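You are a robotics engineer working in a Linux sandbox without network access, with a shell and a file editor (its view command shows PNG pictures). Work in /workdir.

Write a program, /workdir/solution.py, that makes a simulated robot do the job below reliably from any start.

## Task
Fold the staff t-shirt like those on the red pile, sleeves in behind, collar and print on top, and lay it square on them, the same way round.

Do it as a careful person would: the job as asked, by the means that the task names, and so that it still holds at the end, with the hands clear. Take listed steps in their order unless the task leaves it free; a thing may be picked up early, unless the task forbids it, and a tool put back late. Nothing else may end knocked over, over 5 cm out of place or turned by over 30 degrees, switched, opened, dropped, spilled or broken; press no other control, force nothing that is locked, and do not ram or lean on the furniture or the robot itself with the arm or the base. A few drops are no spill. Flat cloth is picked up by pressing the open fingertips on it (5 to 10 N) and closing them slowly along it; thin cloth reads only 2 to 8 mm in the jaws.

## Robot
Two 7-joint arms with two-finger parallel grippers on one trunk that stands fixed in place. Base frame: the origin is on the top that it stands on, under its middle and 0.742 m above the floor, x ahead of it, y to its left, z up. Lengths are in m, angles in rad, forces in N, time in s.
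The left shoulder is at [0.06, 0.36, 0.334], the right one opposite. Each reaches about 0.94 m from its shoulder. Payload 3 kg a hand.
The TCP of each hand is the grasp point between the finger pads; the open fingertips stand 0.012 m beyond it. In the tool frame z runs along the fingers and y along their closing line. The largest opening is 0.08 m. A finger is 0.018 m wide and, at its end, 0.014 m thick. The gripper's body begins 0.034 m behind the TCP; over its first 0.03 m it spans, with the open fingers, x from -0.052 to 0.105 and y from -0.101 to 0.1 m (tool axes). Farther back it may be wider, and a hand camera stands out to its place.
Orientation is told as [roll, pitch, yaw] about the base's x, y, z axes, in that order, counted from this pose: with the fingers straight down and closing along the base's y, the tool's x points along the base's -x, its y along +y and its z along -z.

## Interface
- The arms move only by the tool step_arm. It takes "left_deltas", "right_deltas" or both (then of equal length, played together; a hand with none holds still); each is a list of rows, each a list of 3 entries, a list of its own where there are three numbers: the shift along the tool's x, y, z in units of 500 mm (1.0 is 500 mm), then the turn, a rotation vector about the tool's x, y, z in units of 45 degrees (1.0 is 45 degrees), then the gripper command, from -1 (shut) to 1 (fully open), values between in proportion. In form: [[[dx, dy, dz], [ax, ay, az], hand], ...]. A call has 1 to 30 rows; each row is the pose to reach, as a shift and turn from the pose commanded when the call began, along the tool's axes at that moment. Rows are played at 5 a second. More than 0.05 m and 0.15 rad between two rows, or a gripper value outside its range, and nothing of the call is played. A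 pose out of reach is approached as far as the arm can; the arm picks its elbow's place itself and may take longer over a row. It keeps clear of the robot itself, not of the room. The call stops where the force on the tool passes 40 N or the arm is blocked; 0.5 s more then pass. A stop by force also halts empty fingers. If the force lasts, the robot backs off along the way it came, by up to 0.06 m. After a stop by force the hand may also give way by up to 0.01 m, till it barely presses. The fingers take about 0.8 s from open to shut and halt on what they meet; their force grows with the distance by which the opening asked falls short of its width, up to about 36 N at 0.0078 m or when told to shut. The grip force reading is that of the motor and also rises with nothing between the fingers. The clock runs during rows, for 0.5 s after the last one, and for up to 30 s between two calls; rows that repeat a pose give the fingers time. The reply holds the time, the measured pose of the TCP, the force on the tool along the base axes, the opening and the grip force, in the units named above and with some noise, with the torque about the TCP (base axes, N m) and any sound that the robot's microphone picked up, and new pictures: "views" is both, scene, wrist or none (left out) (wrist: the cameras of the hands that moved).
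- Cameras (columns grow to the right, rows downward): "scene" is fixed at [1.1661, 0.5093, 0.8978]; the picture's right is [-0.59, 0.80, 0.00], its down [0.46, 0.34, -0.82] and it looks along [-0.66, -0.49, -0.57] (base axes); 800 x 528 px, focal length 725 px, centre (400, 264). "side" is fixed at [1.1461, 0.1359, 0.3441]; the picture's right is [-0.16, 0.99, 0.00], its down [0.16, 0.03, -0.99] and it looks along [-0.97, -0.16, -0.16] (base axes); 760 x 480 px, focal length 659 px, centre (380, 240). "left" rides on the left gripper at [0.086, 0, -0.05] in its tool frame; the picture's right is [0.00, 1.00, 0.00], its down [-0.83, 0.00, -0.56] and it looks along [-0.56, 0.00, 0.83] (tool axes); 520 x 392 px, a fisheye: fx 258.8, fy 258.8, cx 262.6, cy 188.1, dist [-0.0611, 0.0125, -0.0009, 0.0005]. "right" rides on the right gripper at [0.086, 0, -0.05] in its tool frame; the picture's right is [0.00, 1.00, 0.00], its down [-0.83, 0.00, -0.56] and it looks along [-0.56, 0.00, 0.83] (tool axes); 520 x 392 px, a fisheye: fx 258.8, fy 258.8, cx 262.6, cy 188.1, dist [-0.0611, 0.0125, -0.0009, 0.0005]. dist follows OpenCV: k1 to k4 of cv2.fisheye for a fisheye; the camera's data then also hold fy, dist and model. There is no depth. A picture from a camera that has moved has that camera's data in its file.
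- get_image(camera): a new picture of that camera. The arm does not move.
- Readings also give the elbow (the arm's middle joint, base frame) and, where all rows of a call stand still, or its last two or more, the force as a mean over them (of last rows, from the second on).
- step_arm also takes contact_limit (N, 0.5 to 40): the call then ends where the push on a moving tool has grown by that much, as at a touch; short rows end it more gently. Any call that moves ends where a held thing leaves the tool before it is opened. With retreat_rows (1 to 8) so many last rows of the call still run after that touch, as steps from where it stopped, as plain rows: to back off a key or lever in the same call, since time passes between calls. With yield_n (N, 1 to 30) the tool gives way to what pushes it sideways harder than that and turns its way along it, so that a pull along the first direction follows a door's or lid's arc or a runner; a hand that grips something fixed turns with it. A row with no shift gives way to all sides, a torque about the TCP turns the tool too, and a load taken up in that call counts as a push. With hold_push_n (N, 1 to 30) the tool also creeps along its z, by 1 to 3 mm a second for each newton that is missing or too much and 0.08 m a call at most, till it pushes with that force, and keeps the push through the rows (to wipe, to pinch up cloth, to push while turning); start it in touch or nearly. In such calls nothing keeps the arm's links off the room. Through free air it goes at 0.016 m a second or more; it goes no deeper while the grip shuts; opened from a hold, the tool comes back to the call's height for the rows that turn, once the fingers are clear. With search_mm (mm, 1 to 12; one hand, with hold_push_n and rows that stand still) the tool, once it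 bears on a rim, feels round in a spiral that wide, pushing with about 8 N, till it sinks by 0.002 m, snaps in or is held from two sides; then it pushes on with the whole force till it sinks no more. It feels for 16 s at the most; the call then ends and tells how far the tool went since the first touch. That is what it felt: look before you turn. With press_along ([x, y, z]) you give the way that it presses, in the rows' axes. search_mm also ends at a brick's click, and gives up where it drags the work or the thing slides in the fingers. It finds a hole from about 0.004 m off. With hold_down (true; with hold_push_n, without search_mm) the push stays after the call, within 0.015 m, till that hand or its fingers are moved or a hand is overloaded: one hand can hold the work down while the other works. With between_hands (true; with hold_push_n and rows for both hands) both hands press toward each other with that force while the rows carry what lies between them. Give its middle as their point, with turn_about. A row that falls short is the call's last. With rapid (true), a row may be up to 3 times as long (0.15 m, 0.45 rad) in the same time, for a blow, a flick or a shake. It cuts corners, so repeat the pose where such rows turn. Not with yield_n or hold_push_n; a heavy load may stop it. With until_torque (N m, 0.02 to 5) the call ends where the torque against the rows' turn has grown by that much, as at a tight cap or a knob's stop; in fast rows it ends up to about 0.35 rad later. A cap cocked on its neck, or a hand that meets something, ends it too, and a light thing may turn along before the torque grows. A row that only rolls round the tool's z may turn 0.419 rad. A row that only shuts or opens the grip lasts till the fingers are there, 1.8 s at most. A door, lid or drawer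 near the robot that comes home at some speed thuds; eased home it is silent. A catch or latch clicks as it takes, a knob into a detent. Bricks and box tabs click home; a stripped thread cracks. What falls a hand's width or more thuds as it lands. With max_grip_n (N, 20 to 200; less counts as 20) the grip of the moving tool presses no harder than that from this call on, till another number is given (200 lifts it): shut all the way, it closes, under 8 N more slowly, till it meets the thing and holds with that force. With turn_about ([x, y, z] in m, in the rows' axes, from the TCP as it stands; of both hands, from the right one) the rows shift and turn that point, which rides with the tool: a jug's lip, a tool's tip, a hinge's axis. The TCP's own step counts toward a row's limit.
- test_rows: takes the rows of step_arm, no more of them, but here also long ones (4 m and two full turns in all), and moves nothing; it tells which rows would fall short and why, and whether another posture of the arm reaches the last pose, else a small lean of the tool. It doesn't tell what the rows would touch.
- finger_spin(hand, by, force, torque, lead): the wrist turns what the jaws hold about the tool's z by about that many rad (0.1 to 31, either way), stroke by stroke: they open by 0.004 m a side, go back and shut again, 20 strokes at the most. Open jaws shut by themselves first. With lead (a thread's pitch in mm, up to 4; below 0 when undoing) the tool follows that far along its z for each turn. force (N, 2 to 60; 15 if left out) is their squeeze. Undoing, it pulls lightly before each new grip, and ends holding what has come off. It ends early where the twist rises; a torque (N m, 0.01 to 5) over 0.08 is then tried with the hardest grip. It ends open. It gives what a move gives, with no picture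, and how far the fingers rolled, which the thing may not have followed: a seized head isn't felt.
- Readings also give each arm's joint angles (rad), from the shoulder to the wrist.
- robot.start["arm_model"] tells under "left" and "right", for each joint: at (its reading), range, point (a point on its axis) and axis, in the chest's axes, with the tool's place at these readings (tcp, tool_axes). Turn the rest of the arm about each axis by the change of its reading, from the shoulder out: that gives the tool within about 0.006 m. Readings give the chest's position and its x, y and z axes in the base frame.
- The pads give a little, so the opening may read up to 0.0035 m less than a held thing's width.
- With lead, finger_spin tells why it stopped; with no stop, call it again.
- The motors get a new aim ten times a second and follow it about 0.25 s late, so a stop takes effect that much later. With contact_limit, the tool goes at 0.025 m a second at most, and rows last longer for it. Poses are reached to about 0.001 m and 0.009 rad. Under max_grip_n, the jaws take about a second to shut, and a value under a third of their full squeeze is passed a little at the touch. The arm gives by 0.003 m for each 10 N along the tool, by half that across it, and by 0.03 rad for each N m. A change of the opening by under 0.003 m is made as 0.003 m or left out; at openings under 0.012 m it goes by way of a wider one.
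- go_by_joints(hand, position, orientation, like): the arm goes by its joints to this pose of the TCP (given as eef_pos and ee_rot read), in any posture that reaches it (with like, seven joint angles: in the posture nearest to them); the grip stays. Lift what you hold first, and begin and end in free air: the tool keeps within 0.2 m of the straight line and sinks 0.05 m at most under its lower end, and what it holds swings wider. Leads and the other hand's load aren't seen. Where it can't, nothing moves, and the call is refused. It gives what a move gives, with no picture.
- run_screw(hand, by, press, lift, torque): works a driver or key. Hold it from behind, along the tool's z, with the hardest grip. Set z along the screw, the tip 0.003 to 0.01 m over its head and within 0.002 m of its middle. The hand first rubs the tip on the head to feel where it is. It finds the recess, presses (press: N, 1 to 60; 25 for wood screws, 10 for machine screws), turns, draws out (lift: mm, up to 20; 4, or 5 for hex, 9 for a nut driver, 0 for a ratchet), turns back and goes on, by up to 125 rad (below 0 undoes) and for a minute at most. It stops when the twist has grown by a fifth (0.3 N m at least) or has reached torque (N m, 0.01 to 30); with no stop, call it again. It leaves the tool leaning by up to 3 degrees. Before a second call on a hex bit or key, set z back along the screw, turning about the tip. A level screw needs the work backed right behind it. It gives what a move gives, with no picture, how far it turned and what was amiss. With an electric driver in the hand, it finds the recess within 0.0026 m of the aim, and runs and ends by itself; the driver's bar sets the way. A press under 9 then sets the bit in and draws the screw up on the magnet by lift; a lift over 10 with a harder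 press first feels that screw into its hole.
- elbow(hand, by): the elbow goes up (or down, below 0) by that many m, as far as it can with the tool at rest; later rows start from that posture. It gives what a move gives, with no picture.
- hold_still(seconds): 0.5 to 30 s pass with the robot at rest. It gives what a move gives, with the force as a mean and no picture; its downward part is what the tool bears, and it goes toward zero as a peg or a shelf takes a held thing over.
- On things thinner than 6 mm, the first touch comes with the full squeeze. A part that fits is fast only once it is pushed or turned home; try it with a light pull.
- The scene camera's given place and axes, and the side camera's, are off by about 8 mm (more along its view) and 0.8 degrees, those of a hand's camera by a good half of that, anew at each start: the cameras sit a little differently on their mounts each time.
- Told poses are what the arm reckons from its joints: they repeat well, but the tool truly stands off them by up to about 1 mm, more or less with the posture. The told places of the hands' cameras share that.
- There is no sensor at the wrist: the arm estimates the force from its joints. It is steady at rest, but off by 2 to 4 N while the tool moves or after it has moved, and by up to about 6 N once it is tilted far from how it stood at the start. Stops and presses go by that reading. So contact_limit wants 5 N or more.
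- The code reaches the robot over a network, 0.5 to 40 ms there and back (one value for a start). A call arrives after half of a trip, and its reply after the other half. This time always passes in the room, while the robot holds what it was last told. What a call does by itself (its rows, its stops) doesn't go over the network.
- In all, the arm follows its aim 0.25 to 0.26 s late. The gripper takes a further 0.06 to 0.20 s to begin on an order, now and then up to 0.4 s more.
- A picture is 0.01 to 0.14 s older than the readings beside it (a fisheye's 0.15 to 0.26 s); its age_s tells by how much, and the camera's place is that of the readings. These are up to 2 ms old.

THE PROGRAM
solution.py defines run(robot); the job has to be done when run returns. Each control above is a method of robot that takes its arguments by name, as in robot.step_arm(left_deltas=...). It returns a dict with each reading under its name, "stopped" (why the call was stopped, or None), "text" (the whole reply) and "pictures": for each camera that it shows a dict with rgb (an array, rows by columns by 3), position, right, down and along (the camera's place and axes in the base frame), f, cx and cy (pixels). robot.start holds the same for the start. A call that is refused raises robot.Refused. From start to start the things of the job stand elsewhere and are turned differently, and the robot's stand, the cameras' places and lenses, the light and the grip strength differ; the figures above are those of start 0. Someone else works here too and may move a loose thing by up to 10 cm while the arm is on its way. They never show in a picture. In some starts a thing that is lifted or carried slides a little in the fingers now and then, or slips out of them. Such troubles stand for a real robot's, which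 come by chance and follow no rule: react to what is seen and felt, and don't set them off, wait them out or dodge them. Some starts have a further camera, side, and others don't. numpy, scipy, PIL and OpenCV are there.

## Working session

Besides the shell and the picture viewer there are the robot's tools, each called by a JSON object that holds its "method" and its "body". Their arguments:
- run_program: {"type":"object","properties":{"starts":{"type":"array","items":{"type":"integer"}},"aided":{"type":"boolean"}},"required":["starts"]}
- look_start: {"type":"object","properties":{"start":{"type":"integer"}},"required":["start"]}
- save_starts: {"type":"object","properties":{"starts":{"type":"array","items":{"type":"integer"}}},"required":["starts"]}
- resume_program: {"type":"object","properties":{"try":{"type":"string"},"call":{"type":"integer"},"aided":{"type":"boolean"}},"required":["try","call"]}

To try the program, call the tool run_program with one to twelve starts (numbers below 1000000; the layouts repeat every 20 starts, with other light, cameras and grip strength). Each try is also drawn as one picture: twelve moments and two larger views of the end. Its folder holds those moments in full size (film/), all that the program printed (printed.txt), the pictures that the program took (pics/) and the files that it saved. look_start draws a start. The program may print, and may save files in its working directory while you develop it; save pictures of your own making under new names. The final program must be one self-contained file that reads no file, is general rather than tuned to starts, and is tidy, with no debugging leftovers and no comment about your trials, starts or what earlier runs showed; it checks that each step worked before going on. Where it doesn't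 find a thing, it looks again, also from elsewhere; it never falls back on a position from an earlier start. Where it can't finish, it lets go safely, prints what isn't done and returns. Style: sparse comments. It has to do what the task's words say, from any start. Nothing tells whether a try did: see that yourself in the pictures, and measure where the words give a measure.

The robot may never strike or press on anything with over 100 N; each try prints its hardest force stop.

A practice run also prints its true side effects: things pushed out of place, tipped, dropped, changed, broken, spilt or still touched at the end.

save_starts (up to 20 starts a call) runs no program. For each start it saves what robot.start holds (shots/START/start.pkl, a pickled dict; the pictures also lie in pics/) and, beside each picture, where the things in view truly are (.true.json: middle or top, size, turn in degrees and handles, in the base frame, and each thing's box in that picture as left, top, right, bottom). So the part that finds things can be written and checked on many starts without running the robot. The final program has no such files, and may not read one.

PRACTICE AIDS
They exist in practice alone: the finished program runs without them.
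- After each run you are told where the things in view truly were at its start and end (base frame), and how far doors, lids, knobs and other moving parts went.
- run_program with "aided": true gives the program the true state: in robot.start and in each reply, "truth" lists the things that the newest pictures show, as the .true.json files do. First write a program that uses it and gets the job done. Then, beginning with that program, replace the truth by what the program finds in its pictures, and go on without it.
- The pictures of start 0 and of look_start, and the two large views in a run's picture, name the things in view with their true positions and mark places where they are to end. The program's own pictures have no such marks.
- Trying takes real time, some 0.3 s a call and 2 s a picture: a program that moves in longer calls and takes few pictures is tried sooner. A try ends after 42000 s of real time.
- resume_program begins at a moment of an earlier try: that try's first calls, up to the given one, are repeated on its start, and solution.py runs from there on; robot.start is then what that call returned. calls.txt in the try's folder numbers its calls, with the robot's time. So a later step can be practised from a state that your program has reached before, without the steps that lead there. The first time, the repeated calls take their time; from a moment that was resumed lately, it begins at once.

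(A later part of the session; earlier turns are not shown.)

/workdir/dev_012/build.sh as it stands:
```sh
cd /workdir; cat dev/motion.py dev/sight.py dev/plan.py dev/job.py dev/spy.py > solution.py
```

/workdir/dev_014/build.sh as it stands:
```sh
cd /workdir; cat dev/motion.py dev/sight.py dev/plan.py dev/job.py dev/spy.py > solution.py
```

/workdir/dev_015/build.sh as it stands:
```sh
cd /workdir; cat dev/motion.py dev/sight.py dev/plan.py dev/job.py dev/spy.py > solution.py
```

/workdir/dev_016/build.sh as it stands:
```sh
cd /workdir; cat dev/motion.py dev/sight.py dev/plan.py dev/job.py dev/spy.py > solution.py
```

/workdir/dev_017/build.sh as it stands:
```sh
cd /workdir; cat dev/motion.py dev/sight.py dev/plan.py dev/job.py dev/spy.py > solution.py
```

```bash
cd /workdir && wc -l dev/*.py && cat dev/build.sh
```

```text
    14 dev/diag.py
    14 dev/e1.py
    21 dev/e2.py
    40 dev/e3.py
    99 dev/e4.py
    22 dev/e5.py
   237 dev/e6.py
    25 dev/e7.py
    24 dev/e8.py
    15 dev/e9.py
    66 dev/fake.py
    19 dev/fin.py
    11 dev/gap.py
    26 dev/hem.py
    29 dev/hooks.py
    16 dev/jl.py
   428 dev/job.py
   109 dev/lib0.py
    10 dev/mont.py
   165 dev/motion.py
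     8 dev/ortho.py
    18 dev/patch.py
    21 dev/pick.py
    16 dev/pin.py
   139 dev/plan.py
    13 dev/side.py
   231 dev/sight.py
    19 dev/spr.py
    32 dev/spy.py
    16 dev/st.py
    16 dev/state.py
    22 dev/t_collar.py
    26 dev/t_e8.py
     9 dev/t_low.py
    19 dev/t_plan.py
    14 dev/t_probe.py
    22 dev/t_stroke.py
    19 dev/t_survey.py
    16 dev/tilt.py
    15 dev/tops.py
    11 dev/tr.py
    35 dev/vis.py
  2127 total
cd /workdir; cat dev/motion.py dev/sight.py dev/plan.py dev/job.py dev/hooks.py dev/spy.py > solution.py
```

```bash
cd /workdir && cat dev/job.py
```

```text
HANG = np.array([0.38, 0.0, 1.04])
HANG_YAW = {"left": 0.55, "right": 3.54}
BACK_LENGTH = 0.66
HEM = 0.052
DIAGONAL = 0.732
SEAM = 0.23
EMPTY = 0.0006
BOTH_LAYERS = 0.0055
ATTEMPTS = 6
LOOKOUTS = np.array([[(0.5, 0.3, 0), (0.4, -0.14, 0)], [(0.35, 0.62, 0), (0.45, -0.5, 0)], [(0.62, 0.2, 0), (0.3, -0.2, 0)]])


class Job:
    def __init__(self, robot):
        self.arms = Arms(robot)
        self.trim = {h: np.zeros(3) for h in HANDS}
        self.idle = dict.fromkeys(HANDS, 0.0)
        self.table = -0.005
        self.pile = self.brink = None
        self.neck = None
        self.by_corner = False
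        self.attempt = 0

    def holds(self, hand):
        return self.arms.aim[hand][2] == 0

    def has_cloth(self, hand):
        return self.holds(hand) and EMPTY <= self.arms.width(hand) < 0.025

    def insist(self, complaint, errors, limits):
        """Limits widen a little with each attempt."""
        log('insist',complaint,np.array(errors,float),np.array(limits))  #dev
        if np.any(np.greater(errors, np.multiply(limits, 1 + 0.1 * self.attempt))):
            raise Setback(complaint)
        if VAR.get('force','#') in complaint: VAR.pop('force'); raise Setback('FORCED '+complaint)  #dev

    def go(self, *steps, **options):
        if not self.arms.move(*steps, **options):
            raise Setback(self.arms.reading["stopped"] or "a pose was out of reach")
        if any(self.holds(h) and not self.has_cloth(h) for h in HANDS):
            raise Setback("the shirt is not in the fingers")

    def route(self, *stations):
        """Steps through stations {hand: (position, yaw, tilt)}, each hand leaning as its arm needs."""
        now = {h: (p, *yaw_and_tilt(turn)) for h, (p, turn, _) in self.arms.aim.items() if any(h in s for s in stations)}
        paths = {h: [] for h in now}
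        for station in stations:
            legs = {}
            for h, old in now.items():
                now[h] = (*station[h], *(None, old[1], np.zeros(3))[len(station[h]):]) if h in station else old
                legs[h] = [(p, easy_yaw(h, p, yaw), tilt) for p, yaw, tilt in (old, now[h])]
            count = np.ceil(max(max(length(b[0] - a[0]) / 0.069, abs(b[1] - a[1]) / 0.45, 1) for a, b in legs.values()))
            for h, leg in legs.items():
                for f in np.arange(1, count + 1) / count:
                    p, yaw, tilt = (a + f * (b - a) for a, b in zip(*leg))
                    paths[h].append((p if f == 1 or self.holds(h) else kept_clear(h, p), yaw, tilt))
        poses = {h: [None if h in paths else self.arms.aim[h]] * max(map(len, paths.values())) for h in HANDS}
        for h in sorted(paths, reverse=True) * len(paths):
            poses[h] = leaning_path(h, paths[h], poses[OTHER[h]], self.pile)
        return [dict(zip(paths, step)) for step in zip(*(poses[h] for h in paths))]

    def overhead(self, hand, target, height, yaw=None):
        ahead = toward(bearing(hand, target) if yaw is None else yaw)
        reach = (target - SHOULDER[hand]) * LEVEL
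        place = kept_clear(hand, target + height * UP - unit(reach) * excess(length(reach) - 0.56))
        p, turn = camera_pose(place, target + 0.12 * height * ahead, np.cross(UP, ahead))
        return (p, *yaw_and_tilt(turn))

    def photograph(self, hands, *steps):
        self.go(*steps, {"rows": 2, **{h: () for h in hands}}, views="both", **FAST)  #dev
        #final self.go(*steps, {"rows": 2, **{h: () for h in hands}}, views="wrist", **FAST)
        return [View(self.arms.reading["pictures"][h], self.trim[h]) for h in hands]

    def look(self, station):
        """Pictures from the hands of a station; any other free hand goes aside."""
        free = [h for h in HANDS if not self.holds(h)]
        rise = {h: (self.arms.place(h) * LEVEL + 0.24 * UP,) for h in free if self.arms.place(h)[2] < 0.2}
        aside = {h: (np.array([0.36, 0.69 * SIDE[h], 0.36]), -0.3 * SIDE[h]) for h in free}
        steps = self.route(*filter(None, [rise, aside | station]))
        steps[-1] = {h: (*pose, 0.08) for h, pose in steps[-1].items()}
        views = self.photograph(list(station), *steps) if station else self.go(*steps, **FAST)
        self.arms.raise_elbows(free)
        return views

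    def look_at(self, target):
        hand = min(HANDS, key=lambda h: self.holds(h) + abs(length((target - SHOULDER[h]) * LEVEL) - 0.4))
        return self.look({hand: self.overhead(hand, target, 0.46)})

    def search(self, name, find):
        views = []
        for left, right in LOOKOUTS:
            views += self.look({"left": self.overhead("left", left, 0.58), "right": self.overhead("right", right, 0.62)})
            found = find(views)
            if found is not None:
                return found, views
        raise Setback(f"{name} is not in view")

    def pinch(self, grips, opening, slack=0.15, inward=0.0, thickness=EMPTY):
        """Pinch up cloth at {hand: (point, yaw)}; a hand leans only about its closing line."""
        twist, tilt = (m.ravel() for m in np.meshgrid(np.linspace(-slack, slack, 13), np.linspace(-0.64, 0.64, 33)))
        options = {}
        for h, (p, yaw) in grips.items():
            p = p * LEVEL + (self.table + PILE_HEIGHT * (pile_gap(self.pile, p) < 0.02) + 0.016) * UP
            turns = spin((yaw + twist)[:, None] * UP) @ DOWNWARD @ spin(tilt[:, None] * [0, 1, 0])
            cost = 0.1 * tilt ** 2 + 0.02 * (twist / slack) ** 2 + 0.2 * excess(abs(wound(h, p, yaw + twist)) - 2.4)
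            options[h] = (p, turns, cost + 0.5 * strain(h, p + 0.06 * UP, turns, self.pile))
        chosen = best_pair(options, self.pile, self.arms.aim)
        log('pinch',{h:(np.round(options[h][0]-.016*UP,3).tolist(),*np.round([grips[h][1],twist[i],tilt[i],strain(h,options[h][0],options[h][1][i],self.pile)],2).tolist()) for h,i in chosen.items()})  #dev
        for h, i in chosen.items():
            spot, turn = options[h][0] + inward * abs(twist[i]), options[h][1][i]
            steps = self.route({h: (kept_clear(h, spot + 0.134 * UP), *yaw_and_tilt(turn))})
            self.go(*steps, {h: (spot + 0.064 * UP, turn, opening)}, {h: (spot + 0.026 * UP,), "step": 0.013}, **FAST)
            self.touch(h)
        if thickness == EMPTY:
            self.shut(grips)
        for h in grips:
            for again in range(2):
                if self.holds(h) and self.arms.width(h) >= thickness:
                    break
                if self.holds(h):
                    log('MISSED',h)  #dev
                    self.arms.move({h: (None, None, opening + 0.01 * again)})
                self.press_and_shut(h)
        self.go()

    def touch(self, hand):
        self.idle[hand] = -self.arms.aim[hand][1][:, 2] @ self.arms.reading[hand + "_force"]
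        self.arms.move({hand: (self.arms.place(hand) * LEVEL + (self.table - 0.005) * UP,)}, step=0.004, contact_limit=5)

    def press_and_shut(self, hand):
        push = float(np.clip(8 + self.idle[hand], 6.5, 10))
        if not self.arms.move({"rows": 5, hand: ()}, {hand: (None, None, 0.0)}, hold_push_n=push, views='both'):
            self.shut([hand])

    def shut(self, hands):
        for _ in range(3):
            if self.arms.move({h: (None, None, 0.0) for h in hands}, views='both'):
                return

    def locate_pile(self):
        """Seen from two opposite ways, the print also shows how far each camera sits off its told place."""
        rough, survey = self.search("the pile", lambda views: find_pile(views, self.table))
        target = rough(0.03, 0, PILE_HEIGHT)
        views = [self.look({"right": self.overhead("right", target, 0.44, bearing("right", target) + turn)})[0]
                 for turn in (-0.6, np.pi - 0.6)]
        views += self.look({"left": self.overhead("left", rough(0.07), 0.48)})
        marks = [find_print(*plan_view([v], self.table + PILE_HEIGHT), rough(PILE_PRINT)) for v in views]
        if any(mark is None for mark in marks) or np.ptp(marks, axis=0).max() > 0.06:
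            raise Setback("the views of the pile do not agree")
        for h, i in (("right", 0), ("left", 2)):
            self.trim[h] += ((marks[0] + marks[1]) / 2 - marks[i]) @ views[i].axes
        piles = [find_pile([View(v.camera, self.trim["right"])], self.table) or rough for v in views[:2]]
        log('trim',self.trim,*[(p.origin.round(4),round(np.degrees(p.angle),1),0) for p in piles])  #dev
        self.pile = Frame((piles[0].origin + piles[1].origin) / 2, heading(piles[0].a + piles[1].a))
        self.brink = find_brink(survey[:2], rough)

    def pinch_tip(self):
        """The left hand takes the heap by a tip that sticks out; returns the heap's middle."""
        heap, _ = self.search("the shirt", lambda views: loose_cloth(views, self.pile))
        found = sorted(tips(heap), key=lambda t: self.brink.local(t[0])[0] > 0.01)
        tip, out = found[self.attempt // 2 % len(found)]
        heap = loose_cloth(self.look({"left": self.overhead("left", tip - 0.03 * out, 0.42)}), self.pile)
        if heap is None:
            raise Setback("the shirt is no longer where it was seen")
        tip, out = min(tips(heap), key=lambda t: length(t[0] - tip))
        self.by_corner = not self.attempt
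        self.pinch({"left": (GRID[heap][length(GRID[heap] - tip) < 0.04].mean(0), heading(-out))}, 0.06, slack=1.1)
        if not self.attempt:
            self.table = self.pile.origin[2] = self.arms.place("left")[2] - 0.016
        return GRID[heap].mean(0)

    def pinch_beside_collar(self):
        neck, self.neck, self.by_corner = self.neck, Frame(self.neck(0.025), self.neck.angle), False
        self.look({})
        self.pinch({"left": (neck(0.012, 0.095), neck.angle)}, 0.05, slack=0.9)

    def hang(self, hand, middle):
        self.neck = None
        self.look({})
        p, tilt = self.arms.place(hand), 1.45 * toward(bearing(hand, HANG) - np.pi / 2)
        self.go(*self.route({hand: ((p + middle) / 2 * LEVEL + max(p[2], 0.25) * UP,)},
                            {hand: (middle * LEVEL + max(p[2], 0.65) * UP, HANG_YAW[hand])},
                            {hand: (HANG, HANG_YAW[hand], tilt)}), **FAST)

    def take_lowest(self, hand):
        eye, ways = HANG * LEVEL + 0.265 * UP, toward(-SIDE[hand] * np.radians([92, 148, 120]))
        poses = [camera_pose(eye - 0.31 * way, eye + 0.065 * UP, np.cross(UP, way)) for way in ways]
        for lower in (0, 0.22):
            if lower:
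                self.go({OTHER[hand]: (HANG - lower * UP,)})
            corner = lowest_corner([self.photograph([hand], {hand: pose})[0] for pose in poses], eye + 0.035 * UP)
            log('corner',corner)  #dev
            if corner is not None:
                break
        else:
            raise Setback("no hanging corner is in view")
        way = ways[-1]
        turn, spot = spin(1.6 * np.cross(way, UP)) @ down(heading(way)), corner + 0.024 * UP
        self.go({hand: (spot - 0.11 * way, turn)}, {hand: (spot + 0.008 * way,), "step": 0.025}, **FAST)
        self.go({hand: (None, None, 0.0)})
        return length(self.arms.place(OTHER[hand]) - spot)

    def hand_over(self, hand, span):
        """The upper hand goes down past the lower one and lets go."""
        def ends(slope):
            arm = (span / 2 - 0.025) * np.array([0, np.cos(slope), SIDE[hand] * np.sin(slope)])
            return {h: (HANG - 0.4 * UP + SIDE[h] * arm, -SIDE[h] * np.pi / 2) for h in HANDS}

        self.go(*self.route(ends(0), ends(-0.7)), views='scene', **FAST)
        self.go({hand: (None, None, 0.08)})

    def take_diagonal(self):
        """The lowest point of a hanging shirt is a corner; hung by a corner, it is the opposite one."""
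        middle, hand = HANG, "right" if self.holds("right") else "left"
        if not self.holds(hand) and self.neck:
            self.pinch_beside_collar()
        elif not self.holds(hand):
            middle = self.pinch_tip()
        for _ in range(3):
            self.hang(hand, middle)
            span = self.take_lowest(OTHER[hand])
            log('span',span)  #dev
            if self.by_corner and span > 0.66:
                return
            self.hand_over(hand, span)
            hand, middle, self.by_corner = OTHER[hand], HANG, True
        raise Setback("the shirt does not hang free")

    def spread(self):
        """Taut between a sleeve and the opposite hem corner, the shirt is swept onto the table, shoulders first."""
        run = spreading_site(self.pile, self.brink)
        sleeve = run(0.17, 0.25, 0.04 + 0.03 * (pile_gap(self.pile, run(0.17, 0.25)) < 0.04))
        rays = sleeve + np.linspace(0.47, DIAGONAL - 0.02, 9)[:, None, None] * toward(run.angle - np.arange(1.25, 1.6, 0.03))
        along, across = run.local(rays[:-1])
        cost = awkward("right", rays[:-1]) + 2 * excess(self.brink.local(rays[-1])[0] + 0.13) + 0.05 * across - 0.3 * along
        i, j = np.unravel_index(cost.argmin(), cost.shape)
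        ray, rest = rays[:, j], rays[i, j]
        log('spread',run.origin,np.degrees(run.angle),length(self.arms.place("left") - self.arms.place("right")),np.array(run.local(ray[-1])),np.array(run.local(rest)))  #dev

        def hold(*places):
            return {h: (p, run.angle + turn) for h, p, turn in zip(HANDS, places, (-np.pi / 2, np.pi / 2))}

        def taut(p, slope=0.5):
            return hold(p, p + DIAGONAL * (np.sin(slope) * UP - np.cos(slope) * run.l))

        self.go(*self.route(hold(run(0.05, 0.27, 0.58), run(0.05, -0.39, 0.64)), taut(run(-0.09, 0.2, 0.31))), **FAST)
        self.arms.raise_elbows(HANDS)
        steps = self.route(taut(run(-0.11, 0.2, 0.235)), taut(sleeve))
        self.go(steps[0] | {"rows": 3}, *steps[1:], views='scene', **FAST)
        self.go(*self.route({"right": (ray[-3] + 0.27 * UP,)}, {"right": (ray[-1] + 0.1 * UP,)},
                            {"right": (rest + 0.05 * UP,)}), step=0.045)
        self.go({"right": (None, None, 0.08)})
        return Frame(run(0.013, 0.005), run.angle - 0.33)

    def look_at_collar(self, site):
        cloth = loose_cloth(self.look_at(site(0.05, -0.01)), self.pile)
        found = None if cloth is None else find_collar(cloth, site)
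        if not found:
            if self.attempt % 2:
                self.go({"left": (None, None, 0.08)})
            raise Setback("the collar does not lie open")
        self.neck, edges = found
        log('neck',self.neck.origin,np.degrees(self.neck.angle),np.array(site.local(self.neck.origin)),*[e[58] for e in edges])  #dev
        return edges

    def release_sleeve(self, edge):
        """Drawn out along the shoulder's edge first, the sleeve takes its pleat off the shoulder."""
        seam, p = Frame(edge[0], heading(edge[50] - edge[5])), self.arms.place("left")
        along, across = seam.local(p)
        log('sleeve',along,across)  #dev
        self.go({"left": (seam(max(along, 0.258), min(across, -0.022), p[2]),)}, step=0.015)
        self.go({"left": (None, None, 0.08)})

    def take_shoulders(self, site, next_site):
        self.release_sleeve(self.look_at_collar(site)[0])
        grips, flips, i = {}, {}, round(0.145 / CELL)
        for h, edge in zip(HANDS, self.look_at_collar(site)):
            inward = heading(edge[i + 6] - edge[i - 12]) - SIDE[h] * np.pi / 2
            p = edge[i] + 0.018 * toward(inward)
            poses = (p, inward), (next_site(SHOULDER_DROP, SIDE[h] * SHOULDER_GRIP), next_site.angle)
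            flips[h] = min((0, np.pi * (h == "left")), key=lambda flip: np.ptp([0, *(wound(h, q, yaw + flip) for q, yaw in poses)]))
            grips[h] = (p, inward + flips[h])
        self.by_corner = False
        self.pinch(grips, 0.05, slack=0.7, inward=0.022 * self.neck.a)
        log("flips",flips)  #dev
        return flips

    def halve(self, site, flips):
        """Hanging by its shoulders, the shirt is laid down hem first and then back over itself."""
        log('halve',site.origin,np.degrees(site.angle))  #dev

        def hold(along, up, tilt=0.35):
            return {h: (site(along, SIDE[h] * SHOULDER_GRIP, up), site.angle + flips[h], tilt * site.l) for h in HANDS}

        self.neck, planned, site = None, site, Frame(site(HEM, 0.022), site.angle)
        hanging = hold(0.08, 0.69, 0)
        rise = {h: (kept_clear(h, 0.8 * self.arms.place(h) + 0.2 * hanging[h][0] + 0.1 * UP),) for h in HANDS}
        self.go(*self.route(rise, hanging), **FAST)
        self.go(*self.route(hold(-0.03, 0.671)), {"rows": 5}, views='scene')
        self.arms.raise_elbows(HANDS)
        self.go(*self.route(hold(-0.03, 0.626), hold(0.12, 0.561), hold(0.24, 0.441)), step=0.03)
        corner = find_hem(common(self.photograph(HANDS), "cloth", GRID + (self.table + 0.004) * UP, unseen=1), planned)
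        offset = np.nan_to_num(corner - (HEM, SEAM))
        shift = np.clip(offset, -0.04, (0.02, 0.04))
        site = Frame(planned(*shift), site.angle)
        log('hem',corner,site.origin)  #dev
        self.insist("the hem does not lie straight", abs(offset - shift), 0.022)
        end = hold(SHOULDER_DROP, 0.025, 0.4)
        for p, _, _ in end.values():
            p[2] += np.interp(pile_gap(self.pile, p), [0.04, 0.12, 0.14], [PILE_HEIGHT + 0.008, 0.012, 0])
        above = {h: (p + 0.015 * site.a + 0.05 * UP, *turn) for h, (p, *turn) in end.items()}
        self.go(*self.route(hold(0.395, 0.311, 0), hold(0.195, 0.21, 0.4), above, end), step=0.03, views='scene')
        self.go({h: (self.arms.place(h) - 0.005 * SIDE[h] * site.l,) for h in HANDS}, {h: (None, None, 0.04) for h in HANDS})
        self.neck = site

    def take_crease(self):
        """Both hands pinch the two layers where the left side is to fold under."""
        site = self.neck
        views = self.look_at(site(0.17, 0.03))
        cloth, ink = plan_view(views, self.table + 0.012)
        middle, mask = find_print(cloth, ink, site(PRINT)), loose_cloth(views, self.pile)
        if middle is None or mask is None:
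            # Face down, its left shoulder lies on the right.
            self.neck = None if mask is None else Frame(site(0, -0.19), site.angle)
            raise Setback("the print is not on top")
        rim, horns = rim_and_horns(mask)
        expected = Frame(middle, site.angle)(HORN[0] - PRINT, HORN[1])
        horn = min(rim[horns], key=lambda p: length(p - expected), default=middle)
        log('horn',np.array(site.local(horn)),np.array(site.local(middle)))  #dev
        self.insist("the chest does not lie flat", np.abs(Frame(expected, site.angle).local(horn)), (0.022, 0.04))
        angle = heading(middle - horn) + np.arcsin(HORN[1] / length(middle - horn))
        shirt = self.neck = Frame(Frame(horn, angle)(*-HORN, self.table), angle)
        fold = 0.15 + np.median(np.nan_to_num(run_out(cloth, shirt(0.15, CREASE + np.linspace(-0.02, 0.02, 5)), shirt.a, 0.28)))
        log('crease',shirt.origin,np.degrees(wrap(shirt.angle-site.angle)),np.array(site.local(shirt.origin)),fold,0.15+run_out(cloth, shirt(0.15, [-.14,0,.14]), shirt.a, 0.28),shirt.local(middle)[0])  #dev
        self.insist("the halved shirt is not as long as the pile", abs(fold - PILE_SIZE[0]), 0.024)
        near = np.clip(shirt.local(site(HEM + 0.026, CREASE))[0], 0.06, 0.088)
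        grips = {"right": (shirt(near, CREASE), shirt.angle), "left": (shirt(fold - 0.03, CREASE), shirt.angle + np.pi)}
        self.pinch(grips, 0.064, thickness=BOTH_LAYERS)
        return fold

    def follow_pile(self):
        """The pile may have been moved since it was measured."""
        views = self.photograph(["right"])
        seen = find_pile(views, self.table, self.pile(PILE_PRINT))
        log('follow',seen and (np.round(self.pile.local(seen.origin),4),np.degrees(wrap(seen.angle-self.pile.angle))))  #dev
        if seen and length(seen.origin - self.pile.origin) + 0.2 * abs(wrap(seen.angle - self.pile.angle)) > 0.03:
            self.pile = seen

    def lay_on_pile(self, fold):
        """Hanging by one crease, the shirt tucks its far side under as it is laid out and back."""
        shirt, self.neck = Frame(self.neck(fold / 2), self.neck.angle), None
        along = {h: shirt.local(self.arms.place(h))[0] + SIDE[h] * VAR['t'] for h in HANDS}
        lean = {h: yaw_and_tilt(self.arms.aim[h][1])[1] @ shirt.l + VAR['lean'] * (h == "right") for h in HANDS}

        def hold(across, up, tilt=0.0, share=1.0):
            turn = wrap(self.pile.angle - shirt.angle + 1) - 1
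            f = Frame(shirt.origin + share * (self.pile.origin - shirt.origin), shirt.angle + share * turn)
            station = {h: (f(along[h], across, PILE_HEIGHT + up), f.angle + np.pi * (h == "left"), lean[h] * f.l - tilt * f.a)
                       for h in HANDS}
            for h, (p, _, _) in station.items():
                for _ in range(50):
                    p += 0.003 * (length(p - SHOULDER[h]) > 0.925) * np.sign((SHOULDER[h] - p) @ f.l) * f.l
            return station

        self.go(*self.route(hold(0.0, 0.3, share=0)), views='scene')
        self.go(*self.route(*[hold(0.03 + 0.21 * s, 0.54, share=s) for s in (0.15, 0.6, 1)]), views='both')
        self.follow_pile()
        self.go(*self.route(hold(0.16, 0.54)), step=0.025)
        self.arms.raise_elbows(HANDS)
        self.go(*self.route(hold(0.095, 0.515)), {"rows": 3}, step=0.02)
        self.go(*self.route(hold(-0.05, 0.38), hold(-0.14, 0.29)), step=0.025, views='both')
        self.go(*self.route(hold(0.015, 0.13, 0.3), hold(0.122, 0.03, 0.5)), step=0.025, views='both')
        self.go({h: (None, None, 0.035) for h in HANDS})
        self.neck = Frame(self.pile(-fold / 2), self.pile.angle)
        self.go({h: (self.arms.place(h) - 0.07 * self.arms.aim[h][1][:, 2],) for h in HANDS}, step=0.02)

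    def check_pile(self, fold):
        views = self.look({"right": self.overhead("right", self.pile.origin, 0.5)})
        self.arms.robot.get_image(camera='side') if 'side' in self.arms.robot.start['pictures'] else 0  #dev
        cloth, ink = plan_view(views, self.table + PILE_HEIGHT + 0.013)
        middle = find_print(cloth, ink, self.neck(PRINT))
        if middle is None:
            raise Setback("the print is not on top of the pile")
        self.insist("the shirt is not in the middle of the pile", np.abs(np.subtract(self.neck.local(middle), (PRINT, 0))), (0.02, 0.025))
        reach = [np.nan_to_num(side, nan=1).max() for side in sides(cloth, self.pile, 0.26)[2:]]
        self.insist("the shirt sticks out over the pile", reach - PILE_SIZE[[1, 1, 0, 0]] / 2, (0.028, 0.028, 0.024, 0.03))

    def fold_shirt(self):
        if not self.pile:
            self.locate_pile()
        self.take_diagonal()
        site = halving_site(self.pile, self.brink)
        self.halve(site, self.take_shoulders(self.spread(), site))
        fold = self.take_crease()
        self.lay_on_pile(fold)
        self.check_pile(fold)

    def regroup(self):
        """After a setback at most one hand keeps the shirt, and none if it still lies as last seen."""
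        keeper = None if self.neck else next(filter(self.has_cloth, HANDS), None)
        self.arms.move({h: (None, None, 0.08) for h in HANDS if h != keeper})

    def let_go(self):
        for hand in filter(self.holds, HANDS):
            spot = halving_site(self.pile, self.brink)(0.12, 0.1)
            self.arms.move(*self.route(*({hand: (spot + height * UP, HANG_YAW[hand])} for height in (0.85, 0.12))))
            self.arms.move({hand: (None, None, 0.08)})
        self.look({})


def run(robot):
    dev_setup(robot)  #dev
    job = Job(robot)
    for job.attempt in range(ATTEMPTS):
        try:
            job.fold_shirt()
            dev_after(job)  #dev
            return
        except (Setback, robot.Refused) as setback:
            print(f"Attempt {job.attempt + 1}: {setback}.")
            log('SETBACK',job.attempt,setback)  #dev
            with suppress(robot.Refused):
                job.regroup()
    with suppress(Setback, robot.Refused):
        job.let_go()
    print("Not done: the shirt does not lie neatly folded on the pile.")
```

```bash
cd /workdir && cat dev/sight.py
```

```text
CELL = 0.0025
CORNER = np.array([-0.2, -0.8, 0.0])
GRID = CORNER + CELL * np.stack(np.meshgrid(np.arange(500), np.arange(700), [0], indexing="ij"), -1)[:, :, 0]
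PILE_HEIGHT = 0.04
PILE_SIZE = np.array([0.345, 0.27])
PILE_PRINT = 0.083
PRINT = 0.238
HORN = np.array([-0.016, 0.0775])


class Frame:
    """A place on the table with a direction: `a` runs from collar to fold, `l` to its left."""

    def __init__(self, origin, angle):
        self.origin, self.angle = np.asarray(origin, float), angle
        self.a, self.l = toward(angle), toward(angle + np.pi / 2)

    def __call__(self, along=0.0, across=0.0, up=0.0):
        along, across, up = (np.asarray(v, float)[..., None] for v in (along, across, up))
        return self.origin + along * self.a + across * self.l + up * UP

    def local(self, p):
        return np.sum((p - self.origin) * self.a, -1), np.sum((p - self.origin) * self.l, -1)


def pile_gap(pile, p):
    along, across = pile.local(p)
    return np.maximum(abs(along) - PILE_SIZE[0] / 2, abs(across) - PILE_SIZE[1] / 2)


class View:
    """A hand camera's picture as layers that can be read at points of the room (NaN where unseen)."""

    def __init__(self, picture, trim=(0, 0, 0)):
        self.camera = picture
        self.axes = np.stack([picture[axis] for axis in ("right", "down", "along")], 1)
        self.position = picture["position"] + self.axes @ trim
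        rgb = cv2.GaussianBlur(picture["rgb"].astype(np.float32), (0, 0), 0.6)
        plain = (rgb.min(2) > 40) & (rgb.max(2) < 240) & (rgb.min(2) > 0.65 * rgb.max(2))
        if plain.sum() > 500:
            rgb /= np.median(rgb[plain] / rgb[plain][:, 1:2], 0)
        r, g, b = np.moveaxis(rgb, 2, 0)
        row, col = np.indices(r.shape)
        across = abs(col - picture["cx"])
        hidden = (row > 335) | ((row > 250) & (across > 60)) | (np.hypot(across, row - picture["cy"]) > 250)
        blind = np.where(hidden, np.nan, 0)
        self.ink = np.clip(np.minimum(((g - b) / (r + 30) - 0.10) / 0.15, (g - 70) / 70), 0, 1) + blind
        self.cloth = np.clip(((r - g) / (r + 20) - 0.17) / 0.25 + 1.2 * self.ink, 0, 1)
        self.grey = np.log(g + 10) + blind

    def read(self, layer, points):
        c = self.camera
        x, y, z = np.moveaxis((points - self.position) @ self.axes, -1, 0)
        r = np.hypot(x, y) + 1e-9
        t = np.arctan2(r, z)
        scale = t * np.polyval([*c["dist"][::-1], 1], t * t) / r
        where = [c["fy"] * scale * y + c["cy"], c["f"] * scale * x + c["cx"]]
        return ndimage.map_coordinates(getattr(self, layer), where, order=1, cval=np.nan)


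def common(views, layer, points, unseen=0):
    return np.nan_to_num(np.fmin.reduce([v.read(layer, points) for v in views]), nan=unseen)


def clearest(views, layer, points):
    """Each point as seen by the nearest camera that has it in view."""
    values = np.array([v.read(layer, points) for v in views])
    distance = np.array([length(points - v.position) for v in views]) + 9 * np.isnan(values)
    return np.nan_to_num(np.take_along_axis(values, distance.argmin(0)[None], 0)[0])


def blur(field, size):
    return cv2.GaussianBlur(field.astype(np.float32), (0, 0), size / CELL)


def lookup(field, points):
    cells = np.moveaxis((points - CORNER)[..., :2] / CELL, -1, 0)
    return ndimage.map_coordinates(field, cells, order=1, mode="nearest")


def largest(mask):
    labels, count = ndimage.label(mask)
    return labels == np.argmax(np.bincount(labels.ravel())[1:]) + 1 if count else mask


def outline(mask):
    contours, _ = cv2.findContours(mask.astype(np.uint8), cv2.RETR_EXTERNAL, cv2.CHAIN_APPROX_NONE)
    cells = max(contours, key=len)[:, 0]
    return GRID[cells[:, 1], cells[:, 0]]


def run_out(cloth, starts, way, reach):
    """How far the cloth goes on from each start along a direction (NaN if it does not end within reach)."""
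    steps = np.arange(0, reach, 0.001)
    bare = lookup(cloth, np.atleast_2d(starts)[:, None] + steps[:, None] * way) < 0.5
    return np.where(bare.any(1) & ~bare[:, 0], steps[bare.argmax(1)], np.nan)


def sides(cloth, frame, reach=0.21):
    """Distances from a folded shirt's axes to its left, right, fold and collar edges."""
    along, across = np.linspace(-0.12, 0.14, 14), np.linspace(-0.11, 0.11, 12)
    return (along, across, *(run_out(cloth, frame(along), s * frame.l, reach - 0.04) for s in (1, -1)),
            *(run_out(cloth, frame(0, across), s * frame.a, reach) for s in (1, -1)))


def plan_view(views, height):
    return [clearest(views, layer, GRID + height * UP) for layer in ("cloth", "ink")]


def find_print(cloth, ink, near=None):
    within = near is None or length((GRID - near) * LEVEL) < 0.17
    emblem = largest((blur(ink, 0.012) > 0.4) & (blur(cloth - ink, 0.04) > 0.15) & within)
    return GRID[emblem].mean(0) if emblem.sum() * CELL ** 2 > 0.004 else None


def find_pile(views, table, near=None):
    cloth, ink = plan_view(views, table + PILE_HEIGHT)
    middle = find_print(cloth, ink, near)
    if middle is None:
        return None
    middle[2] = table
    angles = np.radians(np.arange(0, 360, 3.0))
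    guesses = Frame((middle - 0.075 * toward(angles))[:, None], angles[:, None])
    along, across = (m.ravel() for m in np.meshgrid(np.linspace(-0.21, 0.21, 43), np.linspace(-0.17, 0.17, 35)))
    weight = np.where((abs(along) < PILE_SIZE[0] / 2) & (abs(across) < PILE_SIZE[1] / 2), 2.0, -1.0)
    best = np.argmax(lookup(cloth, guesses(along, across)) @ weight)
    pile = Frame(guesses.origin[best, 0], angles[best])
    for _ in range(2):
        along, across, left, right, fold, collar = sides(cloth, pile)

        def misfit(q):
            return np.concatenate([left - q[1] - q[2] * along - PILE_SIZE[1] / 2,
                                   right + q[1] + q[2] * along - PILE_SIZE[1] / 2,
                                   fold - q[0] + q[2] * across - PILE_SIZE[0] / 2,
                                   collar + q[0] - q[2] * across - PILE_SIZE[0] / 2])

        q = least_squares(lambda q: np.nan_to_num(misfit(q)), np.zeros(3), loss="soft_l1", f_scale=0.004).x
        pile = Frame(pile(q[0], q[1]), pile.angle + q[2])
    log('fit',np.mean(abs(misfit(q)) < 0.015))  #dev
    return pile if np.mean(abs(misfit(q)) < 0.015) > 0.45 else None


def find_brink(views, pile):
    """The table's front edge: a line at table height that every view shows in the same place."""
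    angles = pile.angle + np.radians(np.arange(-40, 40, 0.5))
    offsets, run = np.arange(0.15, 0.45, 0.003), np.arange(-0.1, 0.86, 0.008)
    scores = []
    for angle in angles:
        points = Frame(pile.origin, angle)(offsets[:, None], run)
        contrast = []
        for v in views:
            grey = np.where(v.read("cloth", points) > 0.1, np.nan, v.read("grey", points))
            jump = abs((grey[3:] - grey[:-3]).reshape(len(offsets) - 3, -1, 6).mean(2))
            contrast.append(np.minimum(np.nan_to_num(jump), 0.25).mean(1))
        scores.append(contrast)
    scores = np.array(scores)
    agreed = ndimage.maximum_filter(scores, (3, 1, 7)).min(1) + 0.2 * scores.mean(1)
    i, j = np.unravel_index(agreed.argmax(), agreed.shape)
    return Frame(pile.origin + (offsets[j] + 0.0045) * toward(angles[i]), angles[i])


def loose_cloth(views, pile, height=0.005):
    cloth = common(views, "cloth", GRID + (pile.origin[2] + height) * UP)
    mask = largest(blur((cloth > 0.5) & (pile_gap(pile, GRID) > 0.02), 0.004) > 0.5)
    return ndimage.binary_fill_holes(mask) if mask.sum() * CELL ** 2 > 0.015 else None


def tips(mask):
    """Points where the cloth's outline sticks out, each with its outward direction, the sharpest first."""
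    rim = outline(mask)
    around = lookup(blur(mask, 0.05), rim) + 0.3 * lookup(blur(mask, 0.02), rim)
    found = []
    for i in np.argsort(around):
        if all(length(rim[i] - p) > 0.08 for p, _ in found):
            near = GRID[mask][length(GRID[mask] - rim[i]) < 0.07]
            found.append((rim[i], unit(rim[i] - near.mean(0))))
    return found


def rim_and_horns(mask):
    """The outline, anticlockwise in even steps, and the indices of its sharp outward corners."""
    rim = ndimage.gaussian_filter1d(outline(mask), 1.0, axis=0, mode="wrap")
    if np.cross(rim, np.roll(rim, -1, 0))[:, 2].sum() < 0:
        rim = rim[::-1]
    run = np.cumsum(length(rim - np.roll(rim, 1, 0)))
    rim = np.stack([np.interp(np.arange(0, run[-1], CELL), run, c, period=run[-1]) for c in rim.T], 1)
    before, after = unit(rim - np.roll(rim, 7, 0)), unit(np.roll(rim, -7, 0) - rim)
    bend = np.arctan2(np.cross(before, after)[:, 2], np.sum(before * after, 1))
    return rim, np.flatnonzero((bend > 0.35) & (bend == ndimage.maximum_filter1d(bend, 15, mode="wrap")))


def find_collar(mask, expected):
    """The neck's frame and the shoulders' edges, left then right: two horns on the outline with a hollow between."""
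    rim, horns = rim_and_horns(mask)
    best, found = 3.0, None
    for i in horns:
        for j in horns[(abs((horns - i) % len(rim) * CELL - 0.17) < 0.06)]:
            neck = Frame((rim[i] + rim[j]) / 2, heading(rim[i] - rim[j]) - np.pi / 2)
            hollow = neck.local(np.roll(rim, -i, 0)[:(j - i) % len(rim)])[0]
            edges = [rim[(k + way * np.arange(70)) % len(rim)] for k, way in ((i, -1), (j, 1))]
            slopes = [np.arctan2(*neck.local(neck.origin + e[40] - e[0]) * np.array([1, s])) for e, s in zip(edges, (1, -1))]
            misfit = length([(length(rim[i] - rim[j]) - 0.155) / 0.025, np.log(max(hollow.mean(), 1e-4) / 0.013) / 0.55,
                             *((slope - 0.5) / 0.3 for slope in slopes), wrap(neck.angle - expected.angle) / 0.5,
                             length((neck.origin - expected.origin) * LEVEL) / 0.08])
            if misfit < best:
                best, found = misfit, (Frame(neck(0.016, 0, expected.origin[2]), neck.angle), edges)
    log('collar', best)  #dev
    return found


def find_hem(cloth, site):
    """Where the hem and the left seam of the shirt's lying end are on a site (NaN if unseen)."""
    span = np.linspace(-0.02, 0.02, 5)
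    hem = 0.14 - np.median(run_out(cloth, site(0.14, 0.14 + span), -site.a, 0.22))
    seam = 0.12 + np.median(run_out(cloth, site(np.nan_to_num(hem) + 0.05 + span, 0.12), site.l, 0.2))
    return np.array([hem, seam])


def lowest_corner(views, centre):
    """The lowest part of the hanging cloth near a point, from its outlines in several views."""
    span = np.arange(-0.17, 0.17, 0.005)
    points = centre + np.stack(np.meshgrid(span, span, span[12:], indexing="ij"), -1)
    labels, _ = ndimage.label(np.all([v.read("cloth", points) > 0.4 for v in views], 0), np.ones((3, 3, 3)))
    solid = points[(np.bincount(labels.ravel()) > 150)[labels] & (labels > 0)]
    if not len(solid):
        return None
    bottom = solid[np.argsort(solid[:, 2])[3]]
    end = solid[(solid[:, 2] < bottom[2] + 0.03) & (length(solid - bottom) < 0.06)]
    return np.append(end.mean(0)[:2], bottom[2])
```

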